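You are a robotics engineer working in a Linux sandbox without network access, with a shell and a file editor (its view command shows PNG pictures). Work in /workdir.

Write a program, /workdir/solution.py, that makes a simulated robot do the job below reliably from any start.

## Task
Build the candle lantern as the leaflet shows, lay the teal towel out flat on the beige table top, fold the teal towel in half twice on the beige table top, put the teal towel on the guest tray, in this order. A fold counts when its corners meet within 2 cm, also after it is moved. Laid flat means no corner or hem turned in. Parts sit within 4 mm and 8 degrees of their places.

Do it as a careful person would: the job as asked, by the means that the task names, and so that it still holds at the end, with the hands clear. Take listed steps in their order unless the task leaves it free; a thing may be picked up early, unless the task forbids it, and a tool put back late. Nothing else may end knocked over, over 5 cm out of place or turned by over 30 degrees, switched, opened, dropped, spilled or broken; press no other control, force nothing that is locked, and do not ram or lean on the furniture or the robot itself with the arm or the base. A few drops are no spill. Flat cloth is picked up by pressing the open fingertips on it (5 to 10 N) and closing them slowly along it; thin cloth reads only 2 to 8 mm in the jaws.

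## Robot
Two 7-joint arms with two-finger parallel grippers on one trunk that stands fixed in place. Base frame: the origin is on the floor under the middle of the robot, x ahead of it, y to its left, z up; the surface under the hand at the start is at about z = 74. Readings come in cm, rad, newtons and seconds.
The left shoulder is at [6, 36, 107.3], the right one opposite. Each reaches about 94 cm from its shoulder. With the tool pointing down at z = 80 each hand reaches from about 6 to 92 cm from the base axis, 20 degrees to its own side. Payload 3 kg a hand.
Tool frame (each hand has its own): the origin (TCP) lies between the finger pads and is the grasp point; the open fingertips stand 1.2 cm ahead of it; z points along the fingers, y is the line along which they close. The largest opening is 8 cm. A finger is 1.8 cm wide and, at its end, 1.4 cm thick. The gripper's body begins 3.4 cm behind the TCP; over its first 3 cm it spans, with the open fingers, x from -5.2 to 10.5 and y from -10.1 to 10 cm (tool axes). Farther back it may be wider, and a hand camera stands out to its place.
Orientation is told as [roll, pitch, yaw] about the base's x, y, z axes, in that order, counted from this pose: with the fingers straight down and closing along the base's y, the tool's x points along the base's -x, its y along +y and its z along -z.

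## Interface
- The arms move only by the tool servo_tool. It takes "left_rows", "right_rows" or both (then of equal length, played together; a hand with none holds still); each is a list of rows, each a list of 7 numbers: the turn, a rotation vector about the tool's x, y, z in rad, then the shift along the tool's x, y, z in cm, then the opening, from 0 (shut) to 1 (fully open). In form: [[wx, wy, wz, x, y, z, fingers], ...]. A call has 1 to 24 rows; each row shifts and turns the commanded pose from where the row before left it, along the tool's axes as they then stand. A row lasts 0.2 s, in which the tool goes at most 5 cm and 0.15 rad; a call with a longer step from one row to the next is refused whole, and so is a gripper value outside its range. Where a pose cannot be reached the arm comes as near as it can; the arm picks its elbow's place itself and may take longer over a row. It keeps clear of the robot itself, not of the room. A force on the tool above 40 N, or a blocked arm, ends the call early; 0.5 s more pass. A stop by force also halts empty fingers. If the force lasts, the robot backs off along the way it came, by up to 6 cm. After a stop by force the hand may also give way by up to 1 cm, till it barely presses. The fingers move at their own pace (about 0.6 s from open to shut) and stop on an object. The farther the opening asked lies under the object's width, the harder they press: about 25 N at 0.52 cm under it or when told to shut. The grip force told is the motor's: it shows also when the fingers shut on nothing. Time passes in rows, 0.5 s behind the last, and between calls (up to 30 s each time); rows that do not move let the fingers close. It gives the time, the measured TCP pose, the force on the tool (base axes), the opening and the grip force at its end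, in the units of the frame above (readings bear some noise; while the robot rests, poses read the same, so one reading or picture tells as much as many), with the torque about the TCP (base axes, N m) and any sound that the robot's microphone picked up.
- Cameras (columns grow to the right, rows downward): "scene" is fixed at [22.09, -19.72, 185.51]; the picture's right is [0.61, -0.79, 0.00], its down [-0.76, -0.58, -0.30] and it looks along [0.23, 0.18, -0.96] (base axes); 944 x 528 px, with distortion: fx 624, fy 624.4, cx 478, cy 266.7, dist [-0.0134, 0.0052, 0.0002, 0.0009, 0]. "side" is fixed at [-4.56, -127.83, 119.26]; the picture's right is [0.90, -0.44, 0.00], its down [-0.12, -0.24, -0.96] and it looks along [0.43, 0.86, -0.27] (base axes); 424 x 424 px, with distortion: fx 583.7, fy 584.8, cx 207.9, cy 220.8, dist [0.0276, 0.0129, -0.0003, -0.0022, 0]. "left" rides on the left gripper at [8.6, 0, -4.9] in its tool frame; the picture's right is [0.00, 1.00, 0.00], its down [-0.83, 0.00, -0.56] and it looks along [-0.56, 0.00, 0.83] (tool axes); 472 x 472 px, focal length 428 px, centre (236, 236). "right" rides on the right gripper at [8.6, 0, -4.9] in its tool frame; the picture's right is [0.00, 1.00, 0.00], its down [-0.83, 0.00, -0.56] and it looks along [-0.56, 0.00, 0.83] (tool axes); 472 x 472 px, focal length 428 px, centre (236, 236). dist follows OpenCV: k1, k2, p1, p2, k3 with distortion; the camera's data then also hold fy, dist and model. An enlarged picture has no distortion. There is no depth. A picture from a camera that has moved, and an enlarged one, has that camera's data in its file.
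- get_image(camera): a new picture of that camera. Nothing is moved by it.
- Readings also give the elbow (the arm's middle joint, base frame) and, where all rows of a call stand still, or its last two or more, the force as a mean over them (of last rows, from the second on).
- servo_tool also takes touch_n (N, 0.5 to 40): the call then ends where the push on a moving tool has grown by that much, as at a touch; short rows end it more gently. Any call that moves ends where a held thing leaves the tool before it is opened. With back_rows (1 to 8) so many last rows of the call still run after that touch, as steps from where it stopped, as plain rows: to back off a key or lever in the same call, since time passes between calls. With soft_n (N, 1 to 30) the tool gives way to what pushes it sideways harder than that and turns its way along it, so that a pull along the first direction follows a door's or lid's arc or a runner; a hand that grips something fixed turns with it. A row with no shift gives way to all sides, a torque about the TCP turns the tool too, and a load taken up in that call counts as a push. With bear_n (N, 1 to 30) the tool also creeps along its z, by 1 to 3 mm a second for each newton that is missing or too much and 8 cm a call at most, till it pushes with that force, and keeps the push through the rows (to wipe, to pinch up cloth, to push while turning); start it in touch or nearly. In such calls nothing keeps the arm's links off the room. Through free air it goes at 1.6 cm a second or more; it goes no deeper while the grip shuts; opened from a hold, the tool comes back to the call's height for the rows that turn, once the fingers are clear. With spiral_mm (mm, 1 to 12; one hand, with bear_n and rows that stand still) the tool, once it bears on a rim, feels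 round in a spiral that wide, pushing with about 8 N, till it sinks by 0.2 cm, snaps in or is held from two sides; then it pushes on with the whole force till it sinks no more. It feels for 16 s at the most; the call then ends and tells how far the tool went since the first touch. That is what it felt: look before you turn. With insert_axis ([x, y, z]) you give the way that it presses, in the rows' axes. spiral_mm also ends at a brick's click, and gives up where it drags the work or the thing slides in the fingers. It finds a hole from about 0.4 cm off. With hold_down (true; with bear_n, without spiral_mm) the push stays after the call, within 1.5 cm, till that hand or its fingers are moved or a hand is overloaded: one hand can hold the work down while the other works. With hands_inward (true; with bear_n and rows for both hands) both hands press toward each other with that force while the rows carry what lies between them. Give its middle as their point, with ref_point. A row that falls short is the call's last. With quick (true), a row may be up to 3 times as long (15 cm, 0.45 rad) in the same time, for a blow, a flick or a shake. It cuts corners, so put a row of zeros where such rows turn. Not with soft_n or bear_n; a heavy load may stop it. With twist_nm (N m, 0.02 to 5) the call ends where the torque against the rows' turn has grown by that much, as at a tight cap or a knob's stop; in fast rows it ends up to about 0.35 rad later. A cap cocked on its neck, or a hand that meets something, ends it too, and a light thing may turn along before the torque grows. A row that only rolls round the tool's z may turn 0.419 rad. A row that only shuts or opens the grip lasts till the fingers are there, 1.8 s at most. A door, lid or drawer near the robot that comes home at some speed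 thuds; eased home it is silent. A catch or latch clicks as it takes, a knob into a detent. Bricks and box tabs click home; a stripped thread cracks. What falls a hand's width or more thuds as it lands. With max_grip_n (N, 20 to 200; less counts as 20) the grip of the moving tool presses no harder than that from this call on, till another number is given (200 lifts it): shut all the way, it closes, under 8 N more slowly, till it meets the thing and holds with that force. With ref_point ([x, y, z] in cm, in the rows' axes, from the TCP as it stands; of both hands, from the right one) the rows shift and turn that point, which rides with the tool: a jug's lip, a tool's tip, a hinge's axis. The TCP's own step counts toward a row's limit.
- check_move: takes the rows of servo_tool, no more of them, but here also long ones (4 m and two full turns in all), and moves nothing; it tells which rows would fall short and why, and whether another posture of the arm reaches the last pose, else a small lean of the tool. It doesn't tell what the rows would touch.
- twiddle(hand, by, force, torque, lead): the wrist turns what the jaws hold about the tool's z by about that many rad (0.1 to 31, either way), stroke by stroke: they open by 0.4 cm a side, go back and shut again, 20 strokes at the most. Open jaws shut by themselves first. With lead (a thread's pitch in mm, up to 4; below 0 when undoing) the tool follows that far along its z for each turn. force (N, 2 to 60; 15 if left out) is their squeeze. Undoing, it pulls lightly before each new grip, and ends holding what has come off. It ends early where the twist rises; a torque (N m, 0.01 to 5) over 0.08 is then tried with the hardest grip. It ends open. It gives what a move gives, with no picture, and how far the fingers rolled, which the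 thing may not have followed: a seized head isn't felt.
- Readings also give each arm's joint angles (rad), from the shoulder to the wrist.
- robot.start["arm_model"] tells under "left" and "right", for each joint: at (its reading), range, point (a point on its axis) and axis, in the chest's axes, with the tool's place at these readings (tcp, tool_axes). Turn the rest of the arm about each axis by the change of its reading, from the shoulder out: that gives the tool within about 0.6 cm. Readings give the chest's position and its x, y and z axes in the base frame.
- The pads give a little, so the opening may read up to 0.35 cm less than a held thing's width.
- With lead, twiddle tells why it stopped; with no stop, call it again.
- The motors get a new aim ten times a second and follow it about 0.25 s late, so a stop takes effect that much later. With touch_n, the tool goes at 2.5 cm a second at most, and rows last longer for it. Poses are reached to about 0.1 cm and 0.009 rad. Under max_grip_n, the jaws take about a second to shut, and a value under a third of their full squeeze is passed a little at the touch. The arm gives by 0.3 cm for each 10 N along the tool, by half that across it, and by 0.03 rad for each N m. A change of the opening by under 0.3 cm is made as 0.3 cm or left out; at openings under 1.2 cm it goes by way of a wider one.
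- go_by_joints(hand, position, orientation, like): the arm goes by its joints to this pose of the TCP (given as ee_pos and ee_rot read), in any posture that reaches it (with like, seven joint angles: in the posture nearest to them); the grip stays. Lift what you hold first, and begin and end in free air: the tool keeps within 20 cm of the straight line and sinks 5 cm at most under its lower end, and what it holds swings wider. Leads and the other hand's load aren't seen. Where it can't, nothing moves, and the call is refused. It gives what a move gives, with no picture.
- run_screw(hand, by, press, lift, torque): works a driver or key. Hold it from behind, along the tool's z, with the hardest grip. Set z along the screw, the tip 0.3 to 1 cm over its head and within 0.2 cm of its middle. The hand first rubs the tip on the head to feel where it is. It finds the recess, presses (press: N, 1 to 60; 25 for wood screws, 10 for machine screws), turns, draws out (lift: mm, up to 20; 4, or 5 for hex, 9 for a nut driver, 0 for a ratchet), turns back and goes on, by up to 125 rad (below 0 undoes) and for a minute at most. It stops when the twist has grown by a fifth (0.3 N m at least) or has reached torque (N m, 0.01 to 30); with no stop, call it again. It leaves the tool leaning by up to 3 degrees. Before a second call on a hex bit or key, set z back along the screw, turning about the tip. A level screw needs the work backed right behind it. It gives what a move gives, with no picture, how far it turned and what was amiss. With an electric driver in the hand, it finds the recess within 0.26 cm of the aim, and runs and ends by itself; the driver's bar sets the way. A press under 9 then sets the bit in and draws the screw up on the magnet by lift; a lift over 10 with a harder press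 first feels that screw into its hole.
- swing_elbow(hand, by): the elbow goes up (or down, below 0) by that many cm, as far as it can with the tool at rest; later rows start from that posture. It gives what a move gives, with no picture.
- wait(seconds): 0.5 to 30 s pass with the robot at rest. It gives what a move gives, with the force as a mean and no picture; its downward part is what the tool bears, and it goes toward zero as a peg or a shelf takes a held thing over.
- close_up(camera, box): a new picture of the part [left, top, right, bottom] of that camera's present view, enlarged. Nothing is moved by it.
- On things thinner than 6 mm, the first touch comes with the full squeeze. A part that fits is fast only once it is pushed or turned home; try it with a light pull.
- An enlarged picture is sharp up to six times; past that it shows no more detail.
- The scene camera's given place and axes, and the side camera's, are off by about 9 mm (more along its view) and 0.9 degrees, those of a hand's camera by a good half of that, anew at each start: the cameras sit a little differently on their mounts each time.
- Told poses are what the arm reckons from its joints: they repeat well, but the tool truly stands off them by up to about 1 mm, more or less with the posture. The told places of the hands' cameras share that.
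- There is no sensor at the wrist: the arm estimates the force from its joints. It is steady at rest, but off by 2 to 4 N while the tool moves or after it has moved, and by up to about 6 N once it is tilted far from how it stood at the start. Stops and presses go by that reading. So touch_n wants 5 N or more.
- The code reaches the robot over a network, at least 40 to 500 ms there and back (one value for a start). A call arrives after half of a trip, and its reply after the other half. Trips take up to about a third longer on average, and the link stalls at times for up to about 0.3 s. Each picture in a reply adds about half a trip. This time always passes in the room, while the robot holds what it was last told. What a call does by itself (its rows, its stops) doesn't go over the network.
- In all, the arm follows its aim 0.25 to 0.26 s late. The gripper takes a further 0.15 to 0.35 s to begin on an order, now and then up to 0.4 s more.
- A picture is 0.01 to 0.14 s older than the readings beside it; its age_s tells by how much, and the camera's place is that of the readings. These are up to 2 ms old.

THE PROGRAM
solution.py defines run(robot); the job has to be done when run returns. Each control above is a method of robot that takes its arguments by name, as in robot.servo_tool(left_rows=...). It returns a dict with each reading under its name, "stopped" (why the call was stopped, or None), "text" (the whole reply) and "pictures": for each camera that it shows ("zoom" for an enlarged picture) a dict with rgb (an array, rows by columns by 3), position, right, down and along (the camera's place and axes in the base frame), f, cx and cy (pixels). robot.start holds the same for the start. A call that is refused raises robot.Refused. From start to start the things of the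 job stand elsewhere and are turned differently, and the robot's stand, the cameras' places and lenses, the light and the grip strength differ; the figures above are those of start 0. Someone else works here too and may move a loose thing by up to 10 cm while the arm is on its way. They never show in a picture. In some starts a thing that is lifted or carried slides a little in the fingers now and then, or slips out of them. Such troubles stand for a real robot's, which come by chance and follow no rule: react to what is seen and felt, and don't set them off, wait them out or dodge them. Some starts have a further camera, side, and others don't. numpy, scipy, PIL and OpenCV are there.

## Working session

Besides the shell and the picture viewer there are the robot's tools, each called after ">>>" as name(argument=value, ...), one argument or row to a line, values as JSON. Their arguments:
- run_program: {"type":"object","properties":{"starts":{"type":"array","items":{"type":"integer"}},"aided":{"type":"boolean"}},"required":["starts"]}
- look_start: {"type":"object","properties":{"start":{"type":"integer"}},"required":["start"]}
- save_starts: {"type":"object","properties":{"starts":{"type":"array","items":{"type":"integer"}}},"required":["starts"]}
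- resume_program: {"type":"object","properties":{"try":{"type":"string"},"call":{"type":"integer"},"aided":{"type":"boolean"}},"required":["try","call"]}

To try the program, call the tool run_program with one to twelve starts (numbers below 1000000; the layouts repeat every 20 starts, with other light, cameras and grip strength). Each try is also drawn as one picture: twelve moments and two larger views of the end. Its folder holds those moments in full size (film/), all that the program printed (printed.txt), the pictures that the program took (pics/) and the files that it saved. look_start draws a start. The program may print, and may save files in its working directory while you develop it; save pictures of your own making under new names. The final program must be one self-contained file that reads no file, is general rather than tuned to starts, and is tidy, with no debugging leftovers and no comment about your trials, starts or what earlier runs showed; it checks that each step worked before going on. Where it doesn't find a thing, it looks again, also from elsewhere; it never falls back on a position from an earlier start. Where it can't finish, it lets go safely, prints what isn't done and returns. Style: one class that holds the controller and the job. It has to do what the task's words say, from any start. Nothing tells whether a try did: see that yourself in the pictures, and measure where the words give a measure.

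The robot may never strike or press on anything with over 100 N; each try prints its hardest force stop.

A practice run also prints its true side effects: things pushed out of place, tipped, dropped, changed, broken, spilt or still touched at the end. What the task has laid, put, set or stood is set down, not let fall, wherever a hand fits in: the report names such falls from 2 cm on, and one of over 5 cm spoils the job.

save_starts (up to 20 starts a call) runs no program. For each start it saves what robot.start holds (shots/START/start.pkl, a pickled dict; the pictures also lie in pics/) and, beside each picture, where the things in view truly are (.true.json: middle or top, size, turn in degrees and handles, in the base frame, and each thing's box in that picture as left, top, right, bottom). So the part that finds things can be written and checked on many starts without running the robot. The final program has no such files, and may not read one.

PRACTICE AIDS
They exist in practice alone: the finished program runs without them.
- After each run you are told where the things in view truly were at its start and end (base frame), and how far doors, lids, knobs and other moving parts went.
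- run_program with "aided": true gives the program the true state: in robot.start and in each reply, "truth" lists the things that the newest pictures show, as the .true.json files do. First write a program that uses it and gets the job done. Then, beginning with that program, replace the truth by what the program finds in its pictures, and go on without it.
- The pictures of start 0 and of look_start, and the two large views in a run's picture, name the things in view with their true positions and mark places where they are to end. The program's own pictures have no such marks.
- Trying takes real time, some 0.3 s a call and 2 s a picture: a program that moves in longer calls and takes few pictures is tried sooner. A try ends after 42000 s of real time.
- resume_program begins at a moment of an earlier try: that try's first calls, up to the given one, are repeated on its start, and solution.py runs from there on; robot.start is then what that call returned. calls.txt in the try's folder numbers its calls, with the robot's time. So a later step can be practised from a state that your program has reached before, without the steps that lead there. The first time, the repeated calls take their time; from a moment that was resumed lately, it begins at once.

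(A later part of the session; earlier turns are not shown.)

```bash
cd /workdir; sed -n 480,900p src/main.py
```

```text
                inner = ndimage.minimum_filter(view.free, 41, mode="constant")
                column, row = np.clip(self.pixels(view, centres), 0, len(inner) - 1).astype(int).T
                seen = inner[row, column] > 0
                if seen.any():
                    scores = np.zeros(len(ground))
                    scores[seen] = self.ring_scores(view, part.radii[:1], centres[seen], angles)
                    scores[cv2.blur(view.tint[..., 0], (15, 15))[row, column] < -0.27] /= 2    # the towel's weave
                    total += seen * np.log(ndimage.maximum_filter(scores.reshape(shape), 3).ravel() + 0.02)
                    count += seen
            scores = np.exp((total + math.log(0.4)) / (count + 1))
            scores[(count < 2) | self.barred(ground)] = 0
            for other, foot in {**self.places, **found}.items():
                if other in found or other not in names:
                    scores[np.linalg.norm(ground - foot[:2], axis=1) < 4] = 0
            if scores.max() > part.clarity:
                found[name] = above(ground[scores.argmax()], 0)
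        self.places.update(found)
        return found

    def fallen_spots(self, name, views):
        """Up to three places that have the colour of a part, the likeliest first."""
        part, total, count = PARTS[name], 0, 0
        for view in views:
            red, blue, _, seen = self.chart(view, part.radii[0])
            total = total + seen * ~is_teal(red, blue) * np.clip((blue - red) / part.hue, 0, 1)
            count = count + seen
        ground = lattice(GRID_X, GRID_Y)
        scores = cv2.GaussianBlur(total / (count + 0.3), (0, 0), 8).ravel()
        scores[self.barred(ground) | (np.abs(ground[:, 0] - self.near - 30) > 28) | (ground[:, 1] > self.wall - 2)] = 0
        spots = [foot[:2] for foot in self.places.values()]
        for _ in range(3):
            for spot in spots:
                scores[np.linalg.norm(ground - spot, axis=1) < 6] = 0
            if scores.max() > 0.28:
                spots.append(ground[scores.argmax()])
        return spots[len(self.places):]

    def fit_fallen(self, view, name, spot):
        """How a part lies near a spot: its middle, and the ways that its top may point; or None."""
        part = PARTS[name]
        middle, angle, step, turns = above(spot, part.radii[0]), 0.0, 0.2, np.arange(0, math.pi, 0.09)
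        for span in (15, 4, 3):
            centres = middle + step * lattice(*[np.arange(-span, span + 1)] * 2, [0])
            scores = np.array([self.fallen_scores(view, part, centres, angle + turn) for turn in turns])
            turn, centre = np.unravel_index(scores.argmax(), scores.shape)
            middle, angle = centres[centre], angle + turns[turn]
            step, turns = step / 2, np.linspace(-0.4, 0.4, 5) * step
        if scores.max() < 0.48:
            return None

        def wick(top):
            line = np.outer(np.arange(-0.6, 0.61, 0.05), np.cross(top, (0, 0, 1)))
            points = middle + (part.height / 2 + 0.6) * top + line
            light = cv2.remap(view.tint, self.pixels(view, points[None]), None, cv2.INTER_LINEAR)[0, :, 2]
            return np.max(ndimage.grey_closing(light, 11) - light)

        tops = [end * vec(math.cos(angle), math.sin(angle), 0) for end in (1, -1)]
        return Record(middle=middle, tops=[max(tops, key=wick)] if name == "candle" else tops, score=scores.max())

    def part_views(self):
        """Views of the left part of the table, where the lantern's parts are laid out."""
        left = min(self.wall - 22, 43)
        spots = [(20, left - 14), (20, left), (32, left - 3), (32, left - 17)]
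        return list(self.views_from("left", [self.overlook("left", (self.near + x, y), 52, 0.45) for x, y in spots]))

    def survey(self):
        """Finds the tray, the table's edges, the leaflet and the parts, and calibrates both cameras."""
        self.travel({"left": self.viewpoint(above((46, 28), 0), 56, 0.5)})
        far_view = self.find_tray()
        self.find_edges([self.look("left")])
        views = self.part_views()
        self.find_edges(views)
        for shift, least in ((0, 0.6), (8, 0.55), (-8, 0.45)):
            spot = self.near + 34 + shift, self.tray.middle[1] + 26
            views += self.views_from("right", [self.overlook("right", spot, 52, 0.3)])
            self.find_leaflet(views, least)
            if self.leaflet:
                break
        else:
            raise RuntimeError("the leaflet was not found")
        self.find_parts(list(PARTS), views[:4])
        for _ in range(3):
            poses = [self.viewpoint(self.pocket, *stance)
                     for stance in ((19, 0.4, 0), (10, 0, 0), (13, 0, 1.3), (18, 0, 0.2), (13, 0, -1.5))]
            poses = [pose for pose in poses if self.strain("right", *pose[:2]) < 1]
            if self.calibrate("right", POCKET.radii, self.pocket, [far_view, *self.views_from("right", poses)]):
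                break
            far_view = self.find_tray()
        else:
            raise RuntimeError("the tray's pocket was not found")
        self.find_tray()
        self.park("right")
        for name in sorted(self.places, key=lambda name: np.linalg.norm(self.places[name][:2] - (55, 25))):
            rim = self.places[name] + (0, 0, PARTS[name].height)
            close = max(11, 17 - PARTS[name].height)
            poses = [self.viewpoint(rim, *stance)
                     for stance in ((21, 0.2, -1), (21, 0.2, 0), (close, 0, 0.3), (20, 0.2, 1))]
            poses = [pose for pose in poses if self.strain("left", *pose[:2]) < 1 and self.room(*pose[:2]) > 2]
            if len(poses) > 2 and self.calibrate("left", PARTS[name].radii, rim, list(self.views_from("left", poses))):
                break

    def find_towel(self, view, height=0.4):
        """The towel's outline in a view: its points, area and rectangle, and its tips, sharpest first."""
        red, blue, _, seen = self.chart(view, height)
        mask = ndimage.binary_opening(seen & is_teal(red, blue))
        mask = largest(ndimage.binary_fill_holes(ndimage.binary_closing(mask, iterations=2)))
        points = cells(mask)
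        if len(points) * CELL ** 2 < 15:
            return None
        disc = cv2.getStructuringElement(cv2.MORPH_ELLIPSE, (25, 25)).astype(np.float32)
        angles = 360 * cv2.filter2D((mask | ~seen).astype(np.float32), -1, disc / disc.sum())
        rim = mask & ~ndimage.binary_erosion(mask) & (angles < max(155, angles[mask].min() + 10))
        tips = []
        for angle, point in sorted(zip(angles[rim], cells(rim)), key=lambda pair: pair[0]):
            if all(np.linalg.norm(point - tip.point) > 2.6 for tip in tips):
                inward = unit(points[np.linalg.norm(points - point, axis=1) < 4.5].mean(0) - point)
                tips.append(Record(point=point, inward=inward, angle=float(angle)))
        return Record(points=points, area=len(points) * CELL ** 2, tips=tips, box=rectangle(points), view=view,
                      whole=not (ndimage.binary_dilation(mask, iterations=3) & ~seen).any())

    def hem_score(self, view, start, end):
        """The share of the way between two points along which the view shows an unbroken hem."""
        shares, offsets = lattice(np.linspace(0.08, 0.92, 50), np.arange(-2.5, 2.55, 0.1)).T
        points = start + np.outer(shares, end - start) + np.outer(offsets, unit(across(end - start)))
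        pixels = self.pixels(view, np.c_[points, np.full(len(points), TABLE + 0.8)]).reshape(50, -1, 2)
        strip = cv2.remap(view.tint, pixels, None, cv2.INTER_LINEAR)
        steps = np.linalg.norm(ndimage.gaussian_filter(strip, (0.8, 1, 0), order=(0, 1, 0)), axis=2)
        best = np.zeros(steps.shape[1])
        for row in np.clip(steps / 0.02 - 0.5, 0, 1):
            best = ndimage.maximum_filter1d(best, 5) + row
        return best.max() / len(steps)

    def find_corners(self, view, tip, ways):
        """Measures how well the layers of the folded towel meet at its free corner, which is near tip.

        Counted along the two ways that lead inward from there, outer is the corner of the outline and
        top that of the top layer: the innermost point from which an edge runs along each way. spread
        allows for the bottom layer, which the first fold leaves hidden a little inward along the second way.
        """
        ticks = np.arange(-3, 8, 0.05)
        ground = lattice(ticks, ticks)
        pixels = self.pixels(view, tip + np.c_[ground @ ways, np.zeros(len(ground))]).reshape(len(ticks), -1, 2)
        patch = cv2.remap(np.log(view.picture["rgb"].astype(np.float32) + 20), pixels, None, cv2.INTER_LINEAR)
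        red, blue, _ = cv2.split(cv2.remap(view.tint, pixels, None, cv2.INTER_LINEAR))
        cloth = largest(ndimage.binary_opening(is_teal(red, blue), iterations=2))
        runs = []
        for image in (patch, patch.transpose(1, 0, 2)):
            slope = ndimage.gaussian_filter(image, (1.3, 3, 0), order=(1, 0, 0))
            edge = np.linalg.norm(slope - ndimage.gaussian_filter1d(slope, 3, 0), axis=2)
            run = np.clip(0.4 * edge / np.median(edge[120:, 120:]) - 0.6, 0, 1)
            for column in reversed(range(len(ticks) - 2)):
                onward = np.maximum(run[:, column + 1], 0.98 * ndimage.maximum_filter1d(run[:, column + 2], 3))
                run[:, column] = 0.975 * onward + 0.025 * run[:, column]
            runs.append(run)
        scores = np.minimum(runs[0], runs[1].T) * ndimage.binary_dilation(cloth, iterations=6)
        scores = ndimage.gaussian_filter(scores, 1)[:160, :160]
        if scores.max() < 0.65 or not cloth.any():
            raise RuntimeError("the folded towel shows no corner")
        rim = ground[cloth.ravel()]
        outer = rim[rim.sum(1) < rim.sum(1).min() + 3].min(0)
        peaks = scores == ndimage.maximum_filter(scores, 11)
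        corners, scores = ticks[np.argwhere(peaks)], scores[peaks]
        clearest = scores[np.linalg.norm(corners - outer, axis=1) > 0.7].max()
        corners = corners[scores >= np.clip(clearest - 0.05, 0.65, 0.8)]
        top = corners[corners.sum(1).argmax()]
        spread = max(np.linalg.norm(corners - outer, axis=1).max(), math.dist(top, outer + (0, 1.3)))
        return Record(outer=tip[:2] + outer @ ways, top=tip[:2] + top @ ways, lag=top - outer, spread=spread)

    # ------------------------------------------------------------------ the lantern

    def sight_ring(self, hand, radii, guess, axes):
        """Hovers over a ring and measures its centre, always from the same place in the tool's axes."""
        for _ in range(3):
            self.travel({hand: (guess - axes @ (2.5, 0, 13), axes)})
            view = self.look(hand)
            centre, score = self.fit_ring(view, radii, guess, 2.0)
            if score < 0.45:
                return None, view
            if np.linalg.norm(centre - guess) < 0.8:
                break
            guess = centre
        return centre, view

    def foot_offset(self, view, name):
        """How far along the tool's x a held part's foot stands, by the arc that faces the camera."""
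        part, (position, axes) = PARTS[name], self.pose[view.hand]
        angles = heading(axes[:, 0]) + np.linspace(-1.15, 1.15, 48)
        foot, score = self.fit_ring(view, part.radii[:1], position - (0, 0, part.grip), 0.9, angles=angles)
        return (foot - position)[:2] @ axes[:2, 0] if score > 0.4 else None

    def search(self, name):
        """Looks for a part that is not where it was: round that place, then all over the table."""
        sweeps = [("left", [(self.near + x, self.wall - y) for x in (10, 24, 36) for y in (22, 38)]),
                  ("right", [(self.near + x, self.tray.middle[1] + y) for y in (44, 22, 2) for x in (10, 24, 36)])]
        if name in self.last_seen:
            spot = self.last_seen.pop(name)[:2]
            spot[1] = min(spot[1], self.wall - 20)
            sweeps.insert(0, ("left" if spot[1] > 5 else "right", spot + [(0, -6), (0, 5), (9, 0)]))
        for hand, spots in sweeps:
            self.park(OTHER[hand])
            poses = [self.overlook(hand, (max(x, 40), y), 50, 0.45 if x > 36 else 0.7) for x, y in spots]
            views = list(self.views_from(hand, poses))
            if self.find_parts([name], views):
                return
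            if PARTS[name].hue and any(self.stand_up(name, spot) for spot in self.fallen_spots(name, views)):
                return
        self.mirages.clear()
        raise RuntimeError(f"the {name} was not found")

    def stand_up(self, name, spot):
        """Stands a part up that has fallen near a spot; returns whether it lay there.

        The hand takes it with the wrist leaning over its top and tips it upright. Where the arm has no
        room for that, the part is first laid down in a better place.
        """
        part, hand = PARTS[name], "left" if spot[1] > 8 else "right"
        shoulder = vec(6, 36 * SIDE[hand])
        self.park(OTHER[hand])
        for _ in range(3):
            lie = self.fit_fallen(self.look_down(hand, above(spot, part.radii[0]), 22), name, spot)
            if not lie:
                return False
            grips = []
            for top, (pitch, flip) in itertools.product(lie.tops, ((0.85, 0), (0, 0), (0, math.pi))):
                point = above(lie.middle + (part.height / 2 - 0.56 * part.radii[0]) * top, max(part.radii[0], 2.2))
                grip = self.stance(hand, point, {wrap(heading(top) + flip): 0}, (pitch,))
                grip.point = point
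                grip.cost += 20 * grip.fault - 10 * pitch * np.sign(top[:2] @ unit(spot - shoulder) + 0.35)
                grips.append(grip)
            grip = min(grips, key=lambda grip: grip.cost)
            self.travel({hand: (grip.point + (0, 0, 12), grip.axes, OPEN)})
            self.move({hand: [(grip.point + (0, 0, 5),)]}, 3)
            self.grasp(hand, name, grip.point)
            self.rise([hand], 10, 1.0)
            foot = self.free_spot([hand])
            spot, yaws = foot[:2], [wrap(heading(foot[:2] - shoulder) + turn) for turn in (-1.57, 1.57)]
            ease = {yaw: abs(wrap(yaw - grip.yaw)) for yaw in yaws}
            stance = self.stance(hand, foot + (0, 0, part.grip), ease, (-0.62 if grip.pitch else 0,))
            self.set_down(hand, foot, stance.axes)
            if grip.pitch:
                self.park(hand)
                return True
            del self.places[name]
        return False

    def part_stance(self, hand, name, foot, pitches):
        yaws = {yaw: 0.4 * abs(yaw) for yaw in np.arange(-1.8, 1.81, 0.2)}
        return self.stance(hand, foot + (0, 0, PARTS[name].grip), yaws, pitches, ignore=name)

    def grasp(self, hand, name, grip):
        if self.move({hand: [(grip,)]}, 0.5, touch_n=9) and self.at(hand)[2] > grip[2] + 0.4:
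            raise RuntimeError(f"the fingers met something on the way down to the {name}")
        self.fingers([hand], [0])
        if not -0.6 < self.gap(hand) - 2 * PARTS[name].radii[0] < 0.3:
            raise RuntimeError(f"the fingers missed the {name}")
        self.held[hand] = name

    def pick(self, hand, name):
        """Takes a part by its sides, looking twice on the way down, and lifts it gently. Returns by how
        much foot_offset is out for this part."""
        part, foot = PARTS[name], self.places[name]
        stance = self.part_stance(hand, name, foot, (0, 0.15, 0.3, 0.45, -0.15) if hand == "left" else (0,))
        self.opening[hand] = OPEN
        rim, _ = self.sight_ring(hand, part.radii, foot + (0, 0, part.height), stance.axes)
        if rim is not None:
            self.move({hand: [(rim + (0, 0, 6),), (rim + (0, 0, 3),)]}, 3)
            nearer, score = self.fit_ring(self.look(hand), part.radii, rim, 1.0, 1.2)
        if rim is None or score < 0.45 or math.dist(nearer[:2], rim[:2]) > 0.8:
            self.last_seen[name] = self.places.pop(name)
            self.mirages.append(foot)
            raise RuntimeError(f"the {name} is no longer where it was")
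        self.places[name] = foot = rim - (0, 0, part.height)
        self.grasp(hand, name, foot + (0, 0, part.grip))
        expected = (foot - self.at(hand))[:2] @ self.pose[hand][1][:2, 0]
        seen = self.foot_offset(self.look(hand), name) if hand == "right" else None
        self.rise([hand], 8, 1.0)
        del self.places[name]
        return seen - expected if seen is not None and abs(seen - expected) < 0.35 else 0

    def free_spot(self, hands):
        """A place on the table, away from the other things, that these hands reach."""
        def freedom(xy):
            gaps = [np.linalg.norm(xy - foot[:2]) - 9 for foot in self.places.values()]
            gaps.append(np.linalg.norm(self.clutter - xy, axis=1).min() - 5)
            gaps += [4 - 2 * self.strain(hand, above(xy, height), attitude()) for hand in hands for height in (3, 20)]
            return min(gaps) - 0.02 * np.linalg.norm(xy - self.at(hands[0])[:2]) - 0.2 * max(0, xy[1] - 14)

        spots = lattice(self.near + np.arange(7, 29, 2), np.arange(self.tray.middle[1] + 20, self.wall - 14, 2))
        return above(max(spots, key=freedom), 0)

    def set_down(self, hand, foot, axes=None):
        """Lowers the held part onto the table, however far it has slid in the fingers. Without axes,
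        the tool keeps the pitch that it has."""
        name = self.held[hand]
        grip = foot + (0, 0, PARTS[name].grip)
        if axes is None:
            axes = self.part_stance(hand, name, foot, (math.asin(self.pose[hand][1][2, 0]),)).axes
        self.travel({hand: (grip + (0, 0, 9), axes)})
        if self.move({hand: [(above(foot, PARTS[name].height + 1.5),)]}, 0.4, touch_n=9):
            self.clutter = np.vstack([self.clutter, foot[:2]])
            self.rise([hand], 6)
            raise RuntimeError(f"something lies where the {name} was to stand")
        self.move({hand: [(above(foot, 1.7),)]}, 0.3, touch_n=6)
        self.fingers([hand], [OPEN])
        self.held[hand], self.places[name] = None, foot
        self.rise([hand], 12)

    def insert(self, name, bias):
        """Lowers the held part into its seat, lets go once it is home, and checks how it stands."""
        part, cup = PARTS[name], PARTS["cup"]
        radii, height = (POCKET.radii, POCKET.height) if name == "cup" else (cup.radii, cup.seat + cup.height)
        axes = attitude()
        self.travel({"right": (above(self.pocket[:2] - 14 * self.tray.axis + (0, 15), part.grip + 9), axes)})
        for _ in range(4):
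            target, view = self.sight_ring("right", radii, above(self.pocket, height), axes)
            if target is None:
                raise RuntimeError(f"the seat of the {name} is no longer where it was")
            self.pocket = above(target, POCKET.height)
            offset = self.foot_offset(view, name)
            if offset is None or abs(offset - bias) > 0.7:
                raise RuntimeError(f"the {name} has slid in the fingers")
            home = above(target - (offset - bias) * axes[:, 0], part.seat + part.grip)
            self.move({"right": [(above(home, part.lip + part.grip + 3),),
                                 (above(home, part.lip + part.grip + 1),)]}, 2.5)
            self.move({"right": [(home - (0, 0, 0.5),)]}, 0.4, touch_n=6)
            if 0.35 < self.at("right")[2] - home[2] < 2.3:
                self.fingers(["right"], [0, 0], bear_n=8, spiral_mm=3)
            if abs(self.at("right")[2] - home[2]) < 0.35:
                break
            self.rise(["right"], part.lip + 1, 1.5)
        else:
            raise RuntimeError(f"the {name} does not go into its seat")
        self.fingers(["right"], [OPEN])
        self.held["right"], self.places[name] = None, above(target, part.seat)
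        self.move({"right": [(above(self.at("right"), part.seat + part.height + 3),)]}, 2)
        if not self.seated(name):
            raise RuntimeError(f"the {name} does not stand in its seat")
        del self.places[name]

    def seated(self, name):
        part = PARTS[name]
        rim, _ = self.sight_ring("right", part.radii, above(self.pocket, part.seat + part.height), attitude())
        return rim is not None and np.linalg.norm((rim - self.pocket)[:2]) < 0.55

    def build_lantern(self):
        self.survey()
        self.clutter = self.look_at_towel().points[::20]
        for name in PARTS:
            self.mirages.clear()
            for _ in range(8):
                try:
                    if name not in self.places:
                        self.search(name)
                    if self.strain("right", self.places[name] + (3, 3, 20), attitude()) > 0:
                        self.park("right")
                        self.pick("left", name)
                        self.set_down("left", self.free_spot(HANDS))
                    self.park("left")
                    self.insert(name, self.pick("right", name))
                    print(f"The {name} stands in its seat.")
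                    break
                except RuntimeError as trouble:
                    print(f"Setback: {trouble}")
                    self.let_go()
                    self.park("left")
                    self.find_tray()
            else:
                raise RuntimeError(f"the {name} could not be put in its place")

    # ------------------------------------------------------------------ handling cloth

    @property
    def bench(self):
        """The free stretch of table between the tray, the leaflet and the robot."""
        right = self.tray.middle[1] + (np.abs(self.tray.axis) @ (TRAY.width, TRAY.length)) / 2
        ends = [self.leaflet.foot + side * LEAFLET.width / 2 * across(self.leaflet.back) for side in (-1, 1)]
        return Record(near=max(self.near + 1.3, 25.5), far=min(end[0] for end in ends), middle=max(0, right + 29.5))

    def look_at_towel(self, spot=None, height=58):
        """Looks for the towel with the right hand, moving on till it sees all of it."""
        self.park("left")
        middle = vec(max(self.near + 16.5, 42), self.bench.middle)
        spots = [middle if spot is None else spot, middle + (8, -25), middle + (8, 15), self.tray.middle]
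        towel = None
        for _ in range(4):
            self.travel({"right": self.overlook("right", spots.pop(0) + (0.11 * height, 0), height, 0.4)})
            towel = self.find_towel(self.look("right")) or towel
            if towel and towel.whole:
                break
            if towel:
                spots.insert(0, towel.box.middle)
                height = 60
        if not towel:
            raise RuntimeError("the towel was not found")
        return towel

    def pinch(self, grips, opening, layers=1, start=5.3, outward=None, lift=(0, 0, 2), base=0.0):
        """Presses the open fingertips on the cloth and closes them slowly along it; grips maps each hand
        to a spot and its axes. Returns the hands that came up empty.

        With outward, the spot is that of the inner fingertip, which stays there while the outer one
        comes from beyond the hem. That one is set so much lower that it takes the given number of
        layers; it is set higher instead where the layer lies on other cloth, which reaches up to base.
        """
        def pose(hand, gap, height):
            spot, axes = grips[hand]
            point = above(spot, height)
            if outward is not None:
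                sign = np.sign(axes[:2, 1] @ outward)
                slant = min(0.25, 0.3 * layers / gap) if layers > 1 else -0.05 if base else 0.05
                axes = tilted(axes, sign * axes[:2, 1], slant)
                point += sign * axes[:, 1] * gap / 2
            return on_tips(point, axes, gap)

        self.move({hand: [pose(hand, opening, start + 3), pose(hand, opening, start)] for hand in grips}, 3)
        if any(np.linalg.norm(self.at(hand) - pose(hand, opening, start)[0]) > 1 for hand in grips):
            raise RuntimeError("the towel lies out of reach")
        resting = np.mean([self.state[hand + "_wrist_force"][2] for hand in grips])
        press = 10 + float(np.clip(resting - 0.5, -1.5, 2.5))
        lowest = base + 0.3 * layers + (0.1 if outward is None else -0.2)
        self.move({hand: [pose(hand, opening, lowest)] for hand in grips}, 0.5, touch_n=8)
```

```bash
cd /workdir; sed -n 900,1400p src/main.py
```

```text
        self.move({hand: [pose(hand, opening, lowest)] for hand in grips}, 0.5, touch_n=8)
        gaps = [opening] * 2 + list(np.arange(opening, 0.7 + 0.45 * layers, -0.36))
        while gaps:
            steps = {}
            for hand in grips:
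                height = self.at(hand)[2] - pose(hand, gaps[0], 0)[0][2]
                shut = (*pose(hand, gaps[-1] - 0.4, height)[:2], 0)
                steps[hand] = [pose(hand, gap, height) for gap in gaps] + [shut] * 2
            if not self.play(steps, bear_n=press):
                break
            gaps = [gap for gap in gaps[1:] if gap < max(map(self.gap, grips)) - 0.1]
        else:
            self.fingers(grips, [0, 0])
        for hand in grips:
            self.held[hand] = "towel"
        goals = {hand: [(self.at(hand) + lift,)] for hand in grips}
        try:
            self.move(goals, 1.5)
        except RuntimeError:
            self.move(goals, 1.5)
        missed = [hand for hand in grips if self.gap(hand) < 0.15]
        for hand in missed:
            self.held[hand] = None
        return missed

    def check_hold(self, hands, least=0.1):
        if any(self.gap(hand) < least for hand in hands):
            raise RuntimeError("the towel slipped out of the fingers")

    def release(self, hands, opening=4.0, still=None):
        """Opens the fingers slowly; with still, the finger that lies that way stays where it is."""
        steps = {}
        for hand in hands:
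            position, axes = self.pose[hand]
            shift = 0 if still is None else -axes[:, 1] * np.sign(axes[:2, 1] @ still) / 2
            steps[hand] = [(position + shift * (gap - self.gap(hand)) + (0, 0, 0.03 * row), axes, gap)
                           for row, gap in enumerate(np.linspace(self.gap(hand) + 0.8, opening, 7), 1)]
            self.held[hand] = None
        self.play(steps)

    def turn_out(self, way, opening):
        """Lets go of a hem that has curled back, and sweeps it over with the trailing fingers."""
        self.release(HANDS, opening, way)
        sweep = (opening / 2 + 0.5, 0.1), (opening / 2 + 3.7, 2.3)
        self.move({hand: [(self.at(hand) + (*(ahead * way), up), tilted(self.pose[hand][1], -way, 0.1))
                          for ahead, up in sweep] for hand in HANDS}, 2)
        self.rise(HANDS, 5.7, 2)

    # ------------------------------------------------------------------ laying the towel flat

    def tip_grip(self, hand, tip, closing, inset=3.2, turn=0.0):
        """Where and how to pinch a tip, the fingers closing about along the given direction."""
        xy = tip.point + inset * tip.inward
        yaws, skews = {}, ((0, 0), (-0.4, 1), (0.4, 1), (-0.8, 2), (0.8, 2), (1.57, 3))
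        for flip, (skew, cost) in itertools.product((-1, 1), skews):
            yaw = wrap(heading(closing) + flip * math.pi / 2 + skew)
            later = SIDE[hand] * wrap(yaw + turn)
            yaws[yaw] = cost + 0.5 * abs(later + 0.6) + 3 * max(0, later - 1.4, -2.2 - later)
        stance = self.stance(hand, above(xy, 1.6), yaws)
        stance.xy = xy
        return stance

    def take_tip(self, hand, tip, crosswise=False):
        """Pinches a tip of the towel after a closer look; returns the way the cloth ran from it."""
        for attempt in range(4):
            grip = self.tip_grip(hand, tip, across(tip.inward) if crosswise else tip.inward)
            self.travel({hand: (above(tip.point + 2 * tip.inward, 16), grip.axes, OPEN)})
            towel = self.find_towel(self.look(hand))
            tips = [seen for seen in (towel.tips if towel else [])
                    if np.linalg.norm(seen.point - tip.point) < 4 + attempt]
            if tips:
                tip = min(tips, key=lambda seen: np.linalg.norm(seen.point - tip.point) + seen.angle / 30)
            elif not towel or np.linalg.norm(towel.points - tip.point - 3 * tip.inward, axis=1).min() > 1:
                break
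            grip = self.tip_grip(hand, tip, across(tip.inward) if crosswise else tip.inward, 3.2 + 0.6 * attempt)
            if not self.pinch({hand: (grip.xy, grip.axes)}, 6.0 if attempt or crosswise else 5.0):
                return wrap(heading(tip.inward) - grip.yaw)
            crosswise = not crosswise
        raise RuntimeError("a tip of the towel could not be pinched")

    def stretch(self, span, yaws):
        """Lifts the towel with both hands and draws it taut; returns how far apart the hands are."""
        bench = self.bench
        x = max(bench.near + 23, 53)
        self.move({hand: [(self.over(hand, TABLE + 12),),
                          (above((x, bench.middle + SIDE[hand] * span / 2), 34), attitude(yaws[hand]))]
                   for hand in HANDS})
        for _ in range(3):
            self.check_hold(HANDS)
            self.move({hand: [(above((x, bench.middle + SIDE[hand] * 27), 34),)] for hand in HANDS}, 0.5, touch_n=5)
            span = self.at("left")[1] - self.at("right")[1]
            if span > 53 or self.state["right_wrist_force"][1] - self.state["left_wrist_force"][1] > 4:
                break
        self.check_hold(HANDS)
        return span

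    def spread(self, span, yaws, length, margin):
        """Lays the towel, which hangs so long from both hands, on the bench from the far side to the near.
        Its hem meets the table in motion, so that it trails out. margin is the cloth in the fingers."""
        bench = self.bench
        end = bench.near + margin
        run = min(length + 8, bench.far + 0.3 - end)

        def path(hand, points):
            y = bench.middle + SIDE[hand] * span / 2
            axes = self.stance(hand, above((end, y), 2.4), {yaws[hand]: 0}).axes
            return [(above((end + back, y), height), axes) for back, height in points]

        self.move({hand: path(hand, [(run, length + 1.2)]) for hand in HANDS}, 3)
        self.note(self.robot.wait(seconds=1.5))
        self.check_hold(HANDS)
        curve = [(run - 3, length + 0.2), (run - 11, length - 2.7), (0.42 * run, 0.6 * length), (3.5, 4.4), (0, 2.4)]
        self.move({hand: path(hand, curve) for hand in HANDS}, 4.8)

    def trail(self, hand):
        """Hangs the towel from one hand and draws its end along the table; returns the tip of that end.

        The end has to meet the table at a shallow angle, or it rolls under and shows blunt.
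        """
        free, side, top = OTHER[hand], SIDE[hand], 56
        x, y = max(self.near + 18, 47), np.clip(self.bench.middle - side * 16, -16, 16)

        def pose(along, height):
            return above((x, y + side * along), height), attitude(0, -0.027 * max(0, height - 23))

        for attempt in range(4):
            self.park(free)
            self.move({hand: [pose(0, top)]})
            self.note(self.robot.wait(seconds=2))
            self.move({hand: [pose(26, top - 10.5), pose(45, 0.7 * top - 14.5)],
                       free: [(), self.viewpoint(above((x, y + side * 9), 0), 40, 0.3)]})
            self.check_hold([hand])
            tail = self.find_towel(self.look(free))
            tip = min(tail.tips, key=lambda tip: side * tip.point[1], default=None) if tail else None
            if not tip or side * (tip.point[1] - y) > 22:
                top = max(34, top - 11)
            elif tip.angle < 126 or attempt > 1:
                return tip
        raise RuntimeError("the towel's hanging end was not found")

    def spread_by_diagonal(self, towel, skip):
        """Hangs the towel by a tip and takes the tip that hangs lowest, till both are opposite corners.

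        A square tip is likely a true corner. So are those that trailed when the towel was last laid, and
        of a folded towel the near left one; of a heap, one toward the right hand is preferred. skip passes
        over tips that were tried in vain.
        """
        folded = towel.area > 0.85 * towel.box.length * towel.box.width
        liking = vec(-0.2, 0.2) if folded else vec(0.12, 0) if towel.area > 450 else vec(0.03, -0.06)

        def hand_for(tip):
            return "left" if tip.point[1] > self.bench.middle + 4 else "right"

        def cost(tip):
            return abs(tip.angle - 105) / 25 + self.tip_grip(hand_for(tip), tip, tip.inward).cost - liking @ tip.point

        tip = sorted(towel.tips, key=cost)[skip % len(towel.tips)]
        hand = hand_for(tip)
        self.park(OTHER[hand])
        runs = {hand: self.take_tip(hand, tip)}
        self.rise([hand], 30 if math.dist(tip.point, self.tray.middle) < TRAY.length / 2 else 6)
        for hangs in range(1, 5):
            free, side = OTHER[hand], SIDE[hand]
            if self.held[free]:
                self.move({hand: [(self.at(hand) + (0, 0, 6),)], free: [(self.at(free) + (0, side * 6, -8),)]}, 3)
                self.release([free], 5.0)
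                self.move({free: [(self.at(free) + (0, -side * 8, 6),)]})
            runs[free] = self.take_tip(free, self.trail(hand), crosswise=True)
            yaws = {key: float(np.clip(wrap(-SIDE[key] * math.pi / 2 - runs[key]), -1.5, 1.5)) for key in HANDS}
            span = self.stretch(np.linalg.norm(self.at("left") - self.at("right")), yaws)
            if span > (47, 45, 40, 0)[hangs - 1]:
                break
            hand = free
        self.spread(span - 4, yaws, 25.5, 5.0)
        self.release(HANDS)
        self.rise(HANDS, 8)

    def square_tips(self, towel):
        """For each corner of the towel's rectangle, nearest first, the square tip that lies in it, or None."""
        box = towel.box
        corners = [box.middle + a * box.length / 2 * box.axis + b * box.width / 2 * across(box.axis)
                   for a in (-1, 1) for b in (-1, 1)]
        return [next((tip for tip in towel.tips if 84 < tip.angle < 131 and math.dist(tip.point, corner) < 3), None)
                for corner in sorted(corners, key=lambda corner: corner[0])]

    def long_edge(self, towel):
        """A long edge to lift the towel by, with a grip for each end; or None.

        That is the near edge if it lies clean. Else it is the farthest one that shows from end to end,
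        for one that runs under other cloth would wrap the towel round itself.
        """
        pairs = [(pair, 1) for pair in itertools.combinations(towel.tips, 2)]
        near_tips = self.square_tips(towel)[:2]
        if all(near_tips) and towel.area > 0.9 * TOWEL.length * TOWEL.width and towel.box.width > TOWEL.width - 0.3:
            pairs.append((near_tips, -1))
        choices = []
        for pair, way in pairs:
            right, left = sorted(pair, key=lambda tip: tip.point[1])
            edge = left.point - right.point
            misfit, outward = np.linalg.norm(edge) - TOWEL.length, -way * unit(across(edge))
            behind = np.sum((towel.points - left.point) @ outward < 0) * CELL ** 2
            if edge[1] < 25 or not -7 < misfit < 2.5 or behind < 200 or min(left.angle, right.angle) > 135:
                continue
            score = self.hem_score(towel.view, right.point, left.point)
            if score > 0.66:
                tips, turn = {"left": left, "right": right}, math.pi / 2 - heading(edge)
                grips = {hand: self.tip_grip(hand, tips[hand], outward, turn=turn) for hand in HANDS}
                cost = abs(misfit) / 2 - 8 * score
                cost += sum(max(0, tip.angle - 112) / 15 - 0.2 * tip.point[0] for tip in pair)
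                if max(grip.fault for grip in grips.values()) < 1.5:
                    choices.append(Record(cost=cost + 50 * way, tips=tips, grips=grips, turn=turn, outward=outward))
        return min(choices, key=lambda choice: choice.cost, default=None)

    def spread_by_edge(self, edge):
        missed, margin = HANDS, 3.6
        self.travel({hand: (above(grip.xy, 15), grip.axes, 5.0) for hand, grip in edge.grips.items()})
        for inset, opening, outward in ((-0.3, 4.4, edge.outward), (0.9, 5.45, None), (1.8, 5.9, None)):
            shift = 0 if outward is None else -1.5 * outward
            grips = {hand: (edge.grips[hand].xy + inset * edge.tips[hand].inward + shift, edge.grips[hand].axes)
                     for hand in missed}
            missed = self.pinch(grips, opening, 1, 3.3, outward)
            if not missed:
                break
        else:
            raise RuntimeError("a corner of the towel could not be pinched")
        yaws = {hand: wrap(grip.yaw + edge.turn) for hand, grip in edge.grips.items()}
        span = self.stretch(min(np.linalg.norm(self.at("left") - self.at("right")), 36), yaws)
        self.spread(span - (1.2 if span < 45 else 4), yaws, TOWEL.width + 1.7 - margin, margin)
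        if edge.outward[0] > 0:
            self.turn_out(vec(-1, 0), 2.4)
        else:
            self.release(HANDS, 6.0, vec(1, 0))
            self.rise(HANDS, 8)

    def lies_flat(self, towel):
        """Whether the outline is that of the whole towel, with four square corners, all on the table."""
        return (all(self.square_tips(towel)) and towel.area > 0.962 * TOWEL.length * TOWEL.width
                and abs(towel.box.axis[1]) > 0.85 and towel.points[:, 0].min() > self.near - 0.6)

    def flatten(self):
        """Spreads the towel till it lies flat; returns its outline."""
        lifts = setbacks = 0
        while self.state["t"] < PATIENCE and setbacks < 12:
            try:
                towel = self.look_at_towel()
                if self.lies_flat(towel):
                    print(f"The towel lies flat, {towel.box.length:.1f} by {towel.box.width:.1f} cm.")
                    return towel
                edge = self.long_edge(towel) if lifts < 6 and setbacks < 2 else None
                lifts = lifts + 1 if edge else 0
                if edge:
                    self.spread_by_edge(edge)
                else:
                    self.spread_by_diagonal(towel, setbacks)
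                setbacks = 0
            except RuntimeError as trouble:
                print(f"Setback: {trouble}")
                setbacks += 1
                self.let_go()
        raise RuntimeError("the towel could not be laid flat")

    # ------------------------------------------------------------------ folding the towel

    @staticmethod
    def leftward(towel):
        """The axis of the towel's rectangle that points most to the left."""
        axis = max((towel.box.axis, across(towel.box.axis)), key=lambda axis: abs(axis[1]))
        return axis * np.sign(axis[1])

    @staticmethod
    def crossing(towel, axis, along):
        """The two ends of a cut across the towel, so far along an axis from its middle; the right one first."""
        lengthwise, crosswise = ((towel.points - towel.box.middle) @ np.c_[axis, across(axis)]).T
        cut = crosswise[np.abs(lengthwise - along) < 1]
        if not len(cut):
            raise RuntimeError("the towel's outline has a gap")
        return towel.box.middle + along * axis + np.outer(np.percentile(cut, (0.5, 99.5)), across(axis))

    def check_fold(self, towel, length, width):
        if not (-2 < towel.box.length - length < 3.5 and -1.5 < towel.box.width - width < 3
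                and towel.area > 0.85 * towel.box.length * towel.box.width):
            raise RuntimeError(f"the folded towel measures {towel.box.length:.1f} by {towel.box.width:.1f} cm")

    def folding_place(self):
        """Where the middle of the first fold is to lie: in reach, beside the tray and clear of the leaflet.
        Near a wall the left hand must end the second fold well off its shoulder, or its elbow swings out."""
        foot, back = self.leaflet.foot, self.leaflet.back

        def cost(place):
            x, y = place
            sides = np.clip(y + vec(-2, 24) - foot[1], -LEAFLET.width / 2, LEAFLET.width / 2)
            far = np.min(foot[0] - sides * back[1] / back[0]) - x - TOWEL.width / 2
            spare = x - TOWEL.width / 2 - self.near
            awkward = (self.strain("left", above((x + 12, y), 3), attitude(0, 0.05, 0.1))
                       + (self.wall < 59) * max(0, 39 - math.dist((x - 9, y + 18), (6, 36))))
            return (3 * max(0, 7.5 - far, -0.3 - spare, 40.5 - x) + 0.3 * max(0, 3.5 - spare) + awkward
                    + 0.1 * abs(x - 51) + 0.05 * abs(y + 9.5))

        return min(lattice(np.arange(39, 66, 0.5), self.tray.middle[1] + np.arange(24.5, 45, 0.5)), key=cost)

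    def first_fold(self, towel):
        """Lifts the towel by its short midline, so that it hangs double, and lays it down to the right.

        The ends meet the table early and are drawn along it, so that no corner rolls under. The upper
        layer gains on the lower one as both bend; the wrists lean along the way to keep that bend small.
        """
        outward, reach, twist = -across(self.leftward(towel)), TOWEL.width / 2 - 3.2, -0.035
        x, y = self.folding_place()
        spots = {hand: self.crossing(towel, outward, SIDE[hand] * reach).mean(0) - (0, 0.15) for hand in HANDS}
        lean = max((0.05, 0.15, 0.25), key=lambda pitch: pitch - sum(
            self.strain("left", above(xy, 2), attitude(0, pitch, 0.2)) for xy in (spots["left"], (x + reach, y))))
        roll = max((0.1, 0.2, 0.33), key=lambda roll: roll - self.strain(
            "left", above((x + reach, y + 2), 4.6), attitude(0, lean, roll)))
        pitches, rolls = {"left": lean, "right": lean - 0.35}, {"left": -roll, "right": -0.38}
        grips = {hand: (spots[hand], attitude(heading(outward) + twist, pitches[hand])) for hand in HANDS}

        def paths(points):
            return {hand: [(above((x + SIDE[hand] * reach, y + back), height),
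                            tilted(attitude(twist, pitches[hand]), vec(0, 1), np.clip(rolls[hand], -most, most)))
                           for back, height, most in points] for hand in HANDS}

        self.travel({hand: (above(xy, 18) + (0, 6 * SIDE[hand], 0), axes, 6.0) for hand, (xy, axes) in grips.items()})
        if self.pinch(grips, 6.0, start=2.0):
            raise RuntimeError("the towel's midline could not be pinched")
        self.move(paths([(towel.box.middle[1] - y, 12, 0), (towel.box.middle[1] - y + 2, 25, 0.5), (30, 22.9, 1.2)]), 3)
        self.note(self.robot.wait(seconds=1.5))
        self.check_hold(HANDS)
        self.move(paths([(26, 21.7, 1.2), (15, 20.2, 1.2), (10, 13.3, 1.0), (5, 7.5, 0.7),
                         (2, 4.6, 0.35), (0, 3, 0.2)]), 4.8)
        self.release(HANDS)
        self.rise(HANDS, 8)
        half = self.look_at_towel(vec(x + 2, y + 10), 50)
        self.check_fold(half, TOWEL.width, TOWEL.length / 2)
        if max(math.dist(*self.crossing(half, self.leftward(half), 8)), half.box.length - 1.4) > TOWEL.width + 0.85:
            raise RuntimeError("the first fold is askew")
        return half

    def second_fold(self, half):
        """Takes both layers at the far edge and turns them over, kept taut, onto the near edge; returns
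        where the folded towel lies."""
        axis, margin = self.leftward(half), 4.6
        edge = np.array([self.crossing(half, axis, along)[0] for along in np.linspace(-5, 8, 6)])
        axis = unit(vec(np.polyfit(edge[:, 1], edge[:, 0], 1)[0], 1))
        outward, grips, paths = -across(axis), {}, {}
        arc = [((1 + math.cos(angle)) / 2, 1.2 + 9.2 * math.sin(angle)) for angle in np.linspace(0.4, 2.8, 8)]
        arc.append((0, 2.8))
        for hand in HANDS:
            inset, short = (4.0, 5.0) if hand == "left" else (3.2, 5.55)
            along = (half.box.middle - edge.mean(0)) @ axis + SIDE[hand] * (half.box.width / 2 - inset)
            spot = edge.mean(0) + along * axis
            axes = attitude(heading(outward) - SIDE[hand] * math.pi / 2, -0.25)
            grips[hand] = spot - margin * outward, axes
            first = spot - (margin + 0.5) * outward
            last = spot - (TOWEL.width - short) * outward + 0.2 * axis
            paths[hand] = [on_tips(above(last + (first - last) * share, height), axes) for share, height in arc]
        self.travel({hand: (above(xy, 16), axes, margin + 0.8) for hand, (xy, axes) in grips.items()})
        self.pinch(grips, margin + 0.8, 2, 2.8, outward, lift=(*(-0.9 * outward), 2))
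        self.check_hold(HANDS, 0.45)
        self.move(paths, 2.8)
        self.check_hold(HANDS, 0.3)
        self.turn_out(-outward, 3.2)
        middle = half.box.middle - TOWEL.width / 4 * outward
        self.square_up(middle, outward, 0)
        return middle

    def tug(self, corners, ways, floor):
        """Scoops up the top layer at its corner and draws it out toward the other corners. Where the
        layer below comes along, the hem is only put back."""
        axes = attitude(heading(ways[0]) + math.pi / 2, -0.2)
        pull = np.clip((-0.7, 1.1) - corners.lag, (-2.9, -2.1), (-0.8, 1.2)) @ ways
        spots = [corners.top + (2.6, inset) @ ways for inset in (2.6, 3.2, 3.8, 4.4)]
        spot = next((spot for spot in spots if self.room(above(spot + pull, floor + 3.4), axes) > 0), spots[-1])
        self.travel({"right": (above(spot - 2 * ways[0], 14), axes, 3.1)})
        if not self.pinch({"right": (spot, axes)}, 3.1, 1, floor + 4.5, -ways[0], (0, 0, 2.6), floor + 0.8):
            start = self.at("right")
            if self.gap("right") > 0.48:
                pull = -ways[0]
            self.move({"right": [(start + (*(0.6 * pull), 0),), (above(start[:2] + pull, floor + 3.7),)]}, 0.9)
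        self.release(["right"], 3.9, ways[0])
        self.rise(["right"], 6, 2)

    def look_at_corners(self, tip, ways, floor):
        view = self.look_down("right", above(tip + ways.sum(0), floor + 2), 19)
        return self.find_corners(view, above(tip, floor + 2), ways)

    def square_up(self, spot, foldward, floor):
        """Makes the four corners of the twice-folded towel meet, the better the fewer tugs it takes.
        The last fold lies toward foldward; floor is the height of what the towel lies on.

        The top layer goes round the others at that fold, and so falls short of them.
        """
        packet = self.look_at_towel(spot, 42)
        self.check_fold(packet, TOWEL.length / 2, TOWEL.width / 2)
        inward = across(packet.box.axis) * np.sign(across(packet.box.axis) @ foldward)
        ways = np.array([inward, -across(inward)])
        if math.dist(*self.crossing(packet, ways[1], 8)) > TOWEL.width / 2 + 0.95:
            raise RuntimeError("the second fold is askew")
        tip = packet.box.middle - vec(packet.box.width, packet.box.length) / 2 @ ways
        corners = self.look_at_corners(tip, ways, floor)
        for aim in np.linspace(1.55, 1.8, 7):
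            if not aim < corners.spread < 4.8:
                break
            self.tug(corners, ways, floor)
            corners = self.look_at_corners(corners.outer, ways, floor)
        if corners.spread > 1.95:
            raise RuntimeError(f"the towel's corners lie {corners.spread:.1f} cm apart")
        print(f"The folded towel's corners meet within {corners.spread:.1f} cm.")

    def put_on_tray(self, place):
        """Takes the folded towel by its last fold and draws it, fold first, over the rim into the tray."""
        self.find_tray()
        packet = self.look_at_towel(place, 42)
        axis, side = self.leftward(packet), across(self.tray.axis)
        outward, yaw = -across(axis), heading(axis)
        spot = self.crossing(packet, axis, 0)[0] - 5.5 * outward
        self.travel({"right": (above(spot, 16), attitude(yaw), 6.3)})
        self.pinch({"right": (spot, attitude(yaw))}, 6.3, 4, 4.0, outward)
        self.check_hold(["right"], 0.7)
        start, square = self.at("right")[:2], heading(self.tray.axis)
        bay = self.tray.middle + TRAY.bay * self.tray.axis
        turn = [(start + (4, -3), 5, yaw - 0.4, 0.1), (start + (5, -9), 5, yaw - 1, 0.2),
                (start + (4, -15), 5.5, square, 0.25)]
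        over_rim = ((21, 6, 0.3), (17, 8.5, 0.5), (3, 8.5, 0.5), (-1.5, 7.5, 0.5), (-2.4, 5, 0))
        enter = [(bay - 0.5 * self.tray.axis + back * side, height, square + 0.05 * (back < 20), lean)
                 for back, height, lean in over_rim]
        self.move({"right": [(above(xy, height), tilted(attitude(yaw), across(vec(math.cos(yaw), math.sin(yaw))), lean))
                             for xy, height, yaw, lean in turn + enter]}, 1.8)
        self.check_hold(["right"], 0.5)
        self.move({"right": [(above(self.at("right"), 3.4),)]}, 0.5, touch_n=6)
        self.release(["right"], 6.5, side)
        self.rise(["right"], 8, 2)
        self.square_up(bay, -side, TRAY.floor)
        packet = self.look_at_towel(bay, 42)
        if np.any(np.abs((packet.points - bay) @ np.c_[self.tray.axis, side]).max(0) > vec(*TRAY.bay_size) / 2 + 1.5):
            raise RuntimeError("the towel does not lie within the tray")

    def serve_towel(self):
        for _ in range(8):
            towel = self.flatten()
            try:
                self.put_on_tray(self.second_fold(self.first_fold(towel)))
                return
            except RuntimeError as trouble:
                print(f"Setback: {trouble}")
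                self.let_go()
        raise RuntimeError("the towel could not be folded and laid on the tray")

    # ------------------------------------------------------------------ the job

    def lay_down(self, hand):
        """Lays whatever a hand holds on a free part of the table."""
        if self.held[hand] in PARTS:
            self.set_down(hand, self.free_spot([hand]))
            return
        x, y = max(self.near + 14, 46), self.bench.middle
        self.travel({hand: (above((x, y - 6 * SIDE[hand]), 26), attitude())})
        self.move({hand: [(above((x, y + 12 * SIDE[hand]), 9),)]}, 3)
        self.move({hand: [(above(self.at(hand), 4),)]}, 0.5, touch_n=8)
        self.release([hand])

    def let_go(self):
        """Sets down whatever the hands still hold and takes them clear."""
        for hand in HANDS:
            name = self.held[hand]
            if name in PARTS:
                self.fingers([hand], [0])
                self.last_seen[name] = self.at(hand)
            if self.gap(hand) < (2 * PARTS[name].radii[0] - 0.6 if name in PARTS else 0.1):
                self.held[hand] = None
        if all(self.held.values()):
            self.held["left"] = None
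        for hand in sorted(HANDS, key=lambda hand: bool(self.held[hand])):
            for _ in range(3):
                try:
                    if self.held[hand]:
                        self.lay_down(hand)
                    if self.gap(hand) < OPEN - 2:
                        self.fingers([hand], [min(OPEN, self.gap(hand) + 3)])
                    self.park(hand)
                    break
                except (RuntimeError, self.robot.Refused) as trouble:
                    print(f"Setback: {trouble}")

    def run(self):
        steps = [("the lantern", self.build_lantern), ("the towel", self.serve_towel)]
        while steps:
            try:
                steps[0][1]()
                steps.pop(0)
            except (RuntimeError, self.robot.Refused) as trouble:
                print(f"Not done: {' and '.join(name for name, _ in steps)} ({trouble}).")
                self.let_go()
                return
        self.park("right")
        print("Done: the lantern is built and the folded towel lies on the tray.")


def run(robot):
    Job(robot).run()
```

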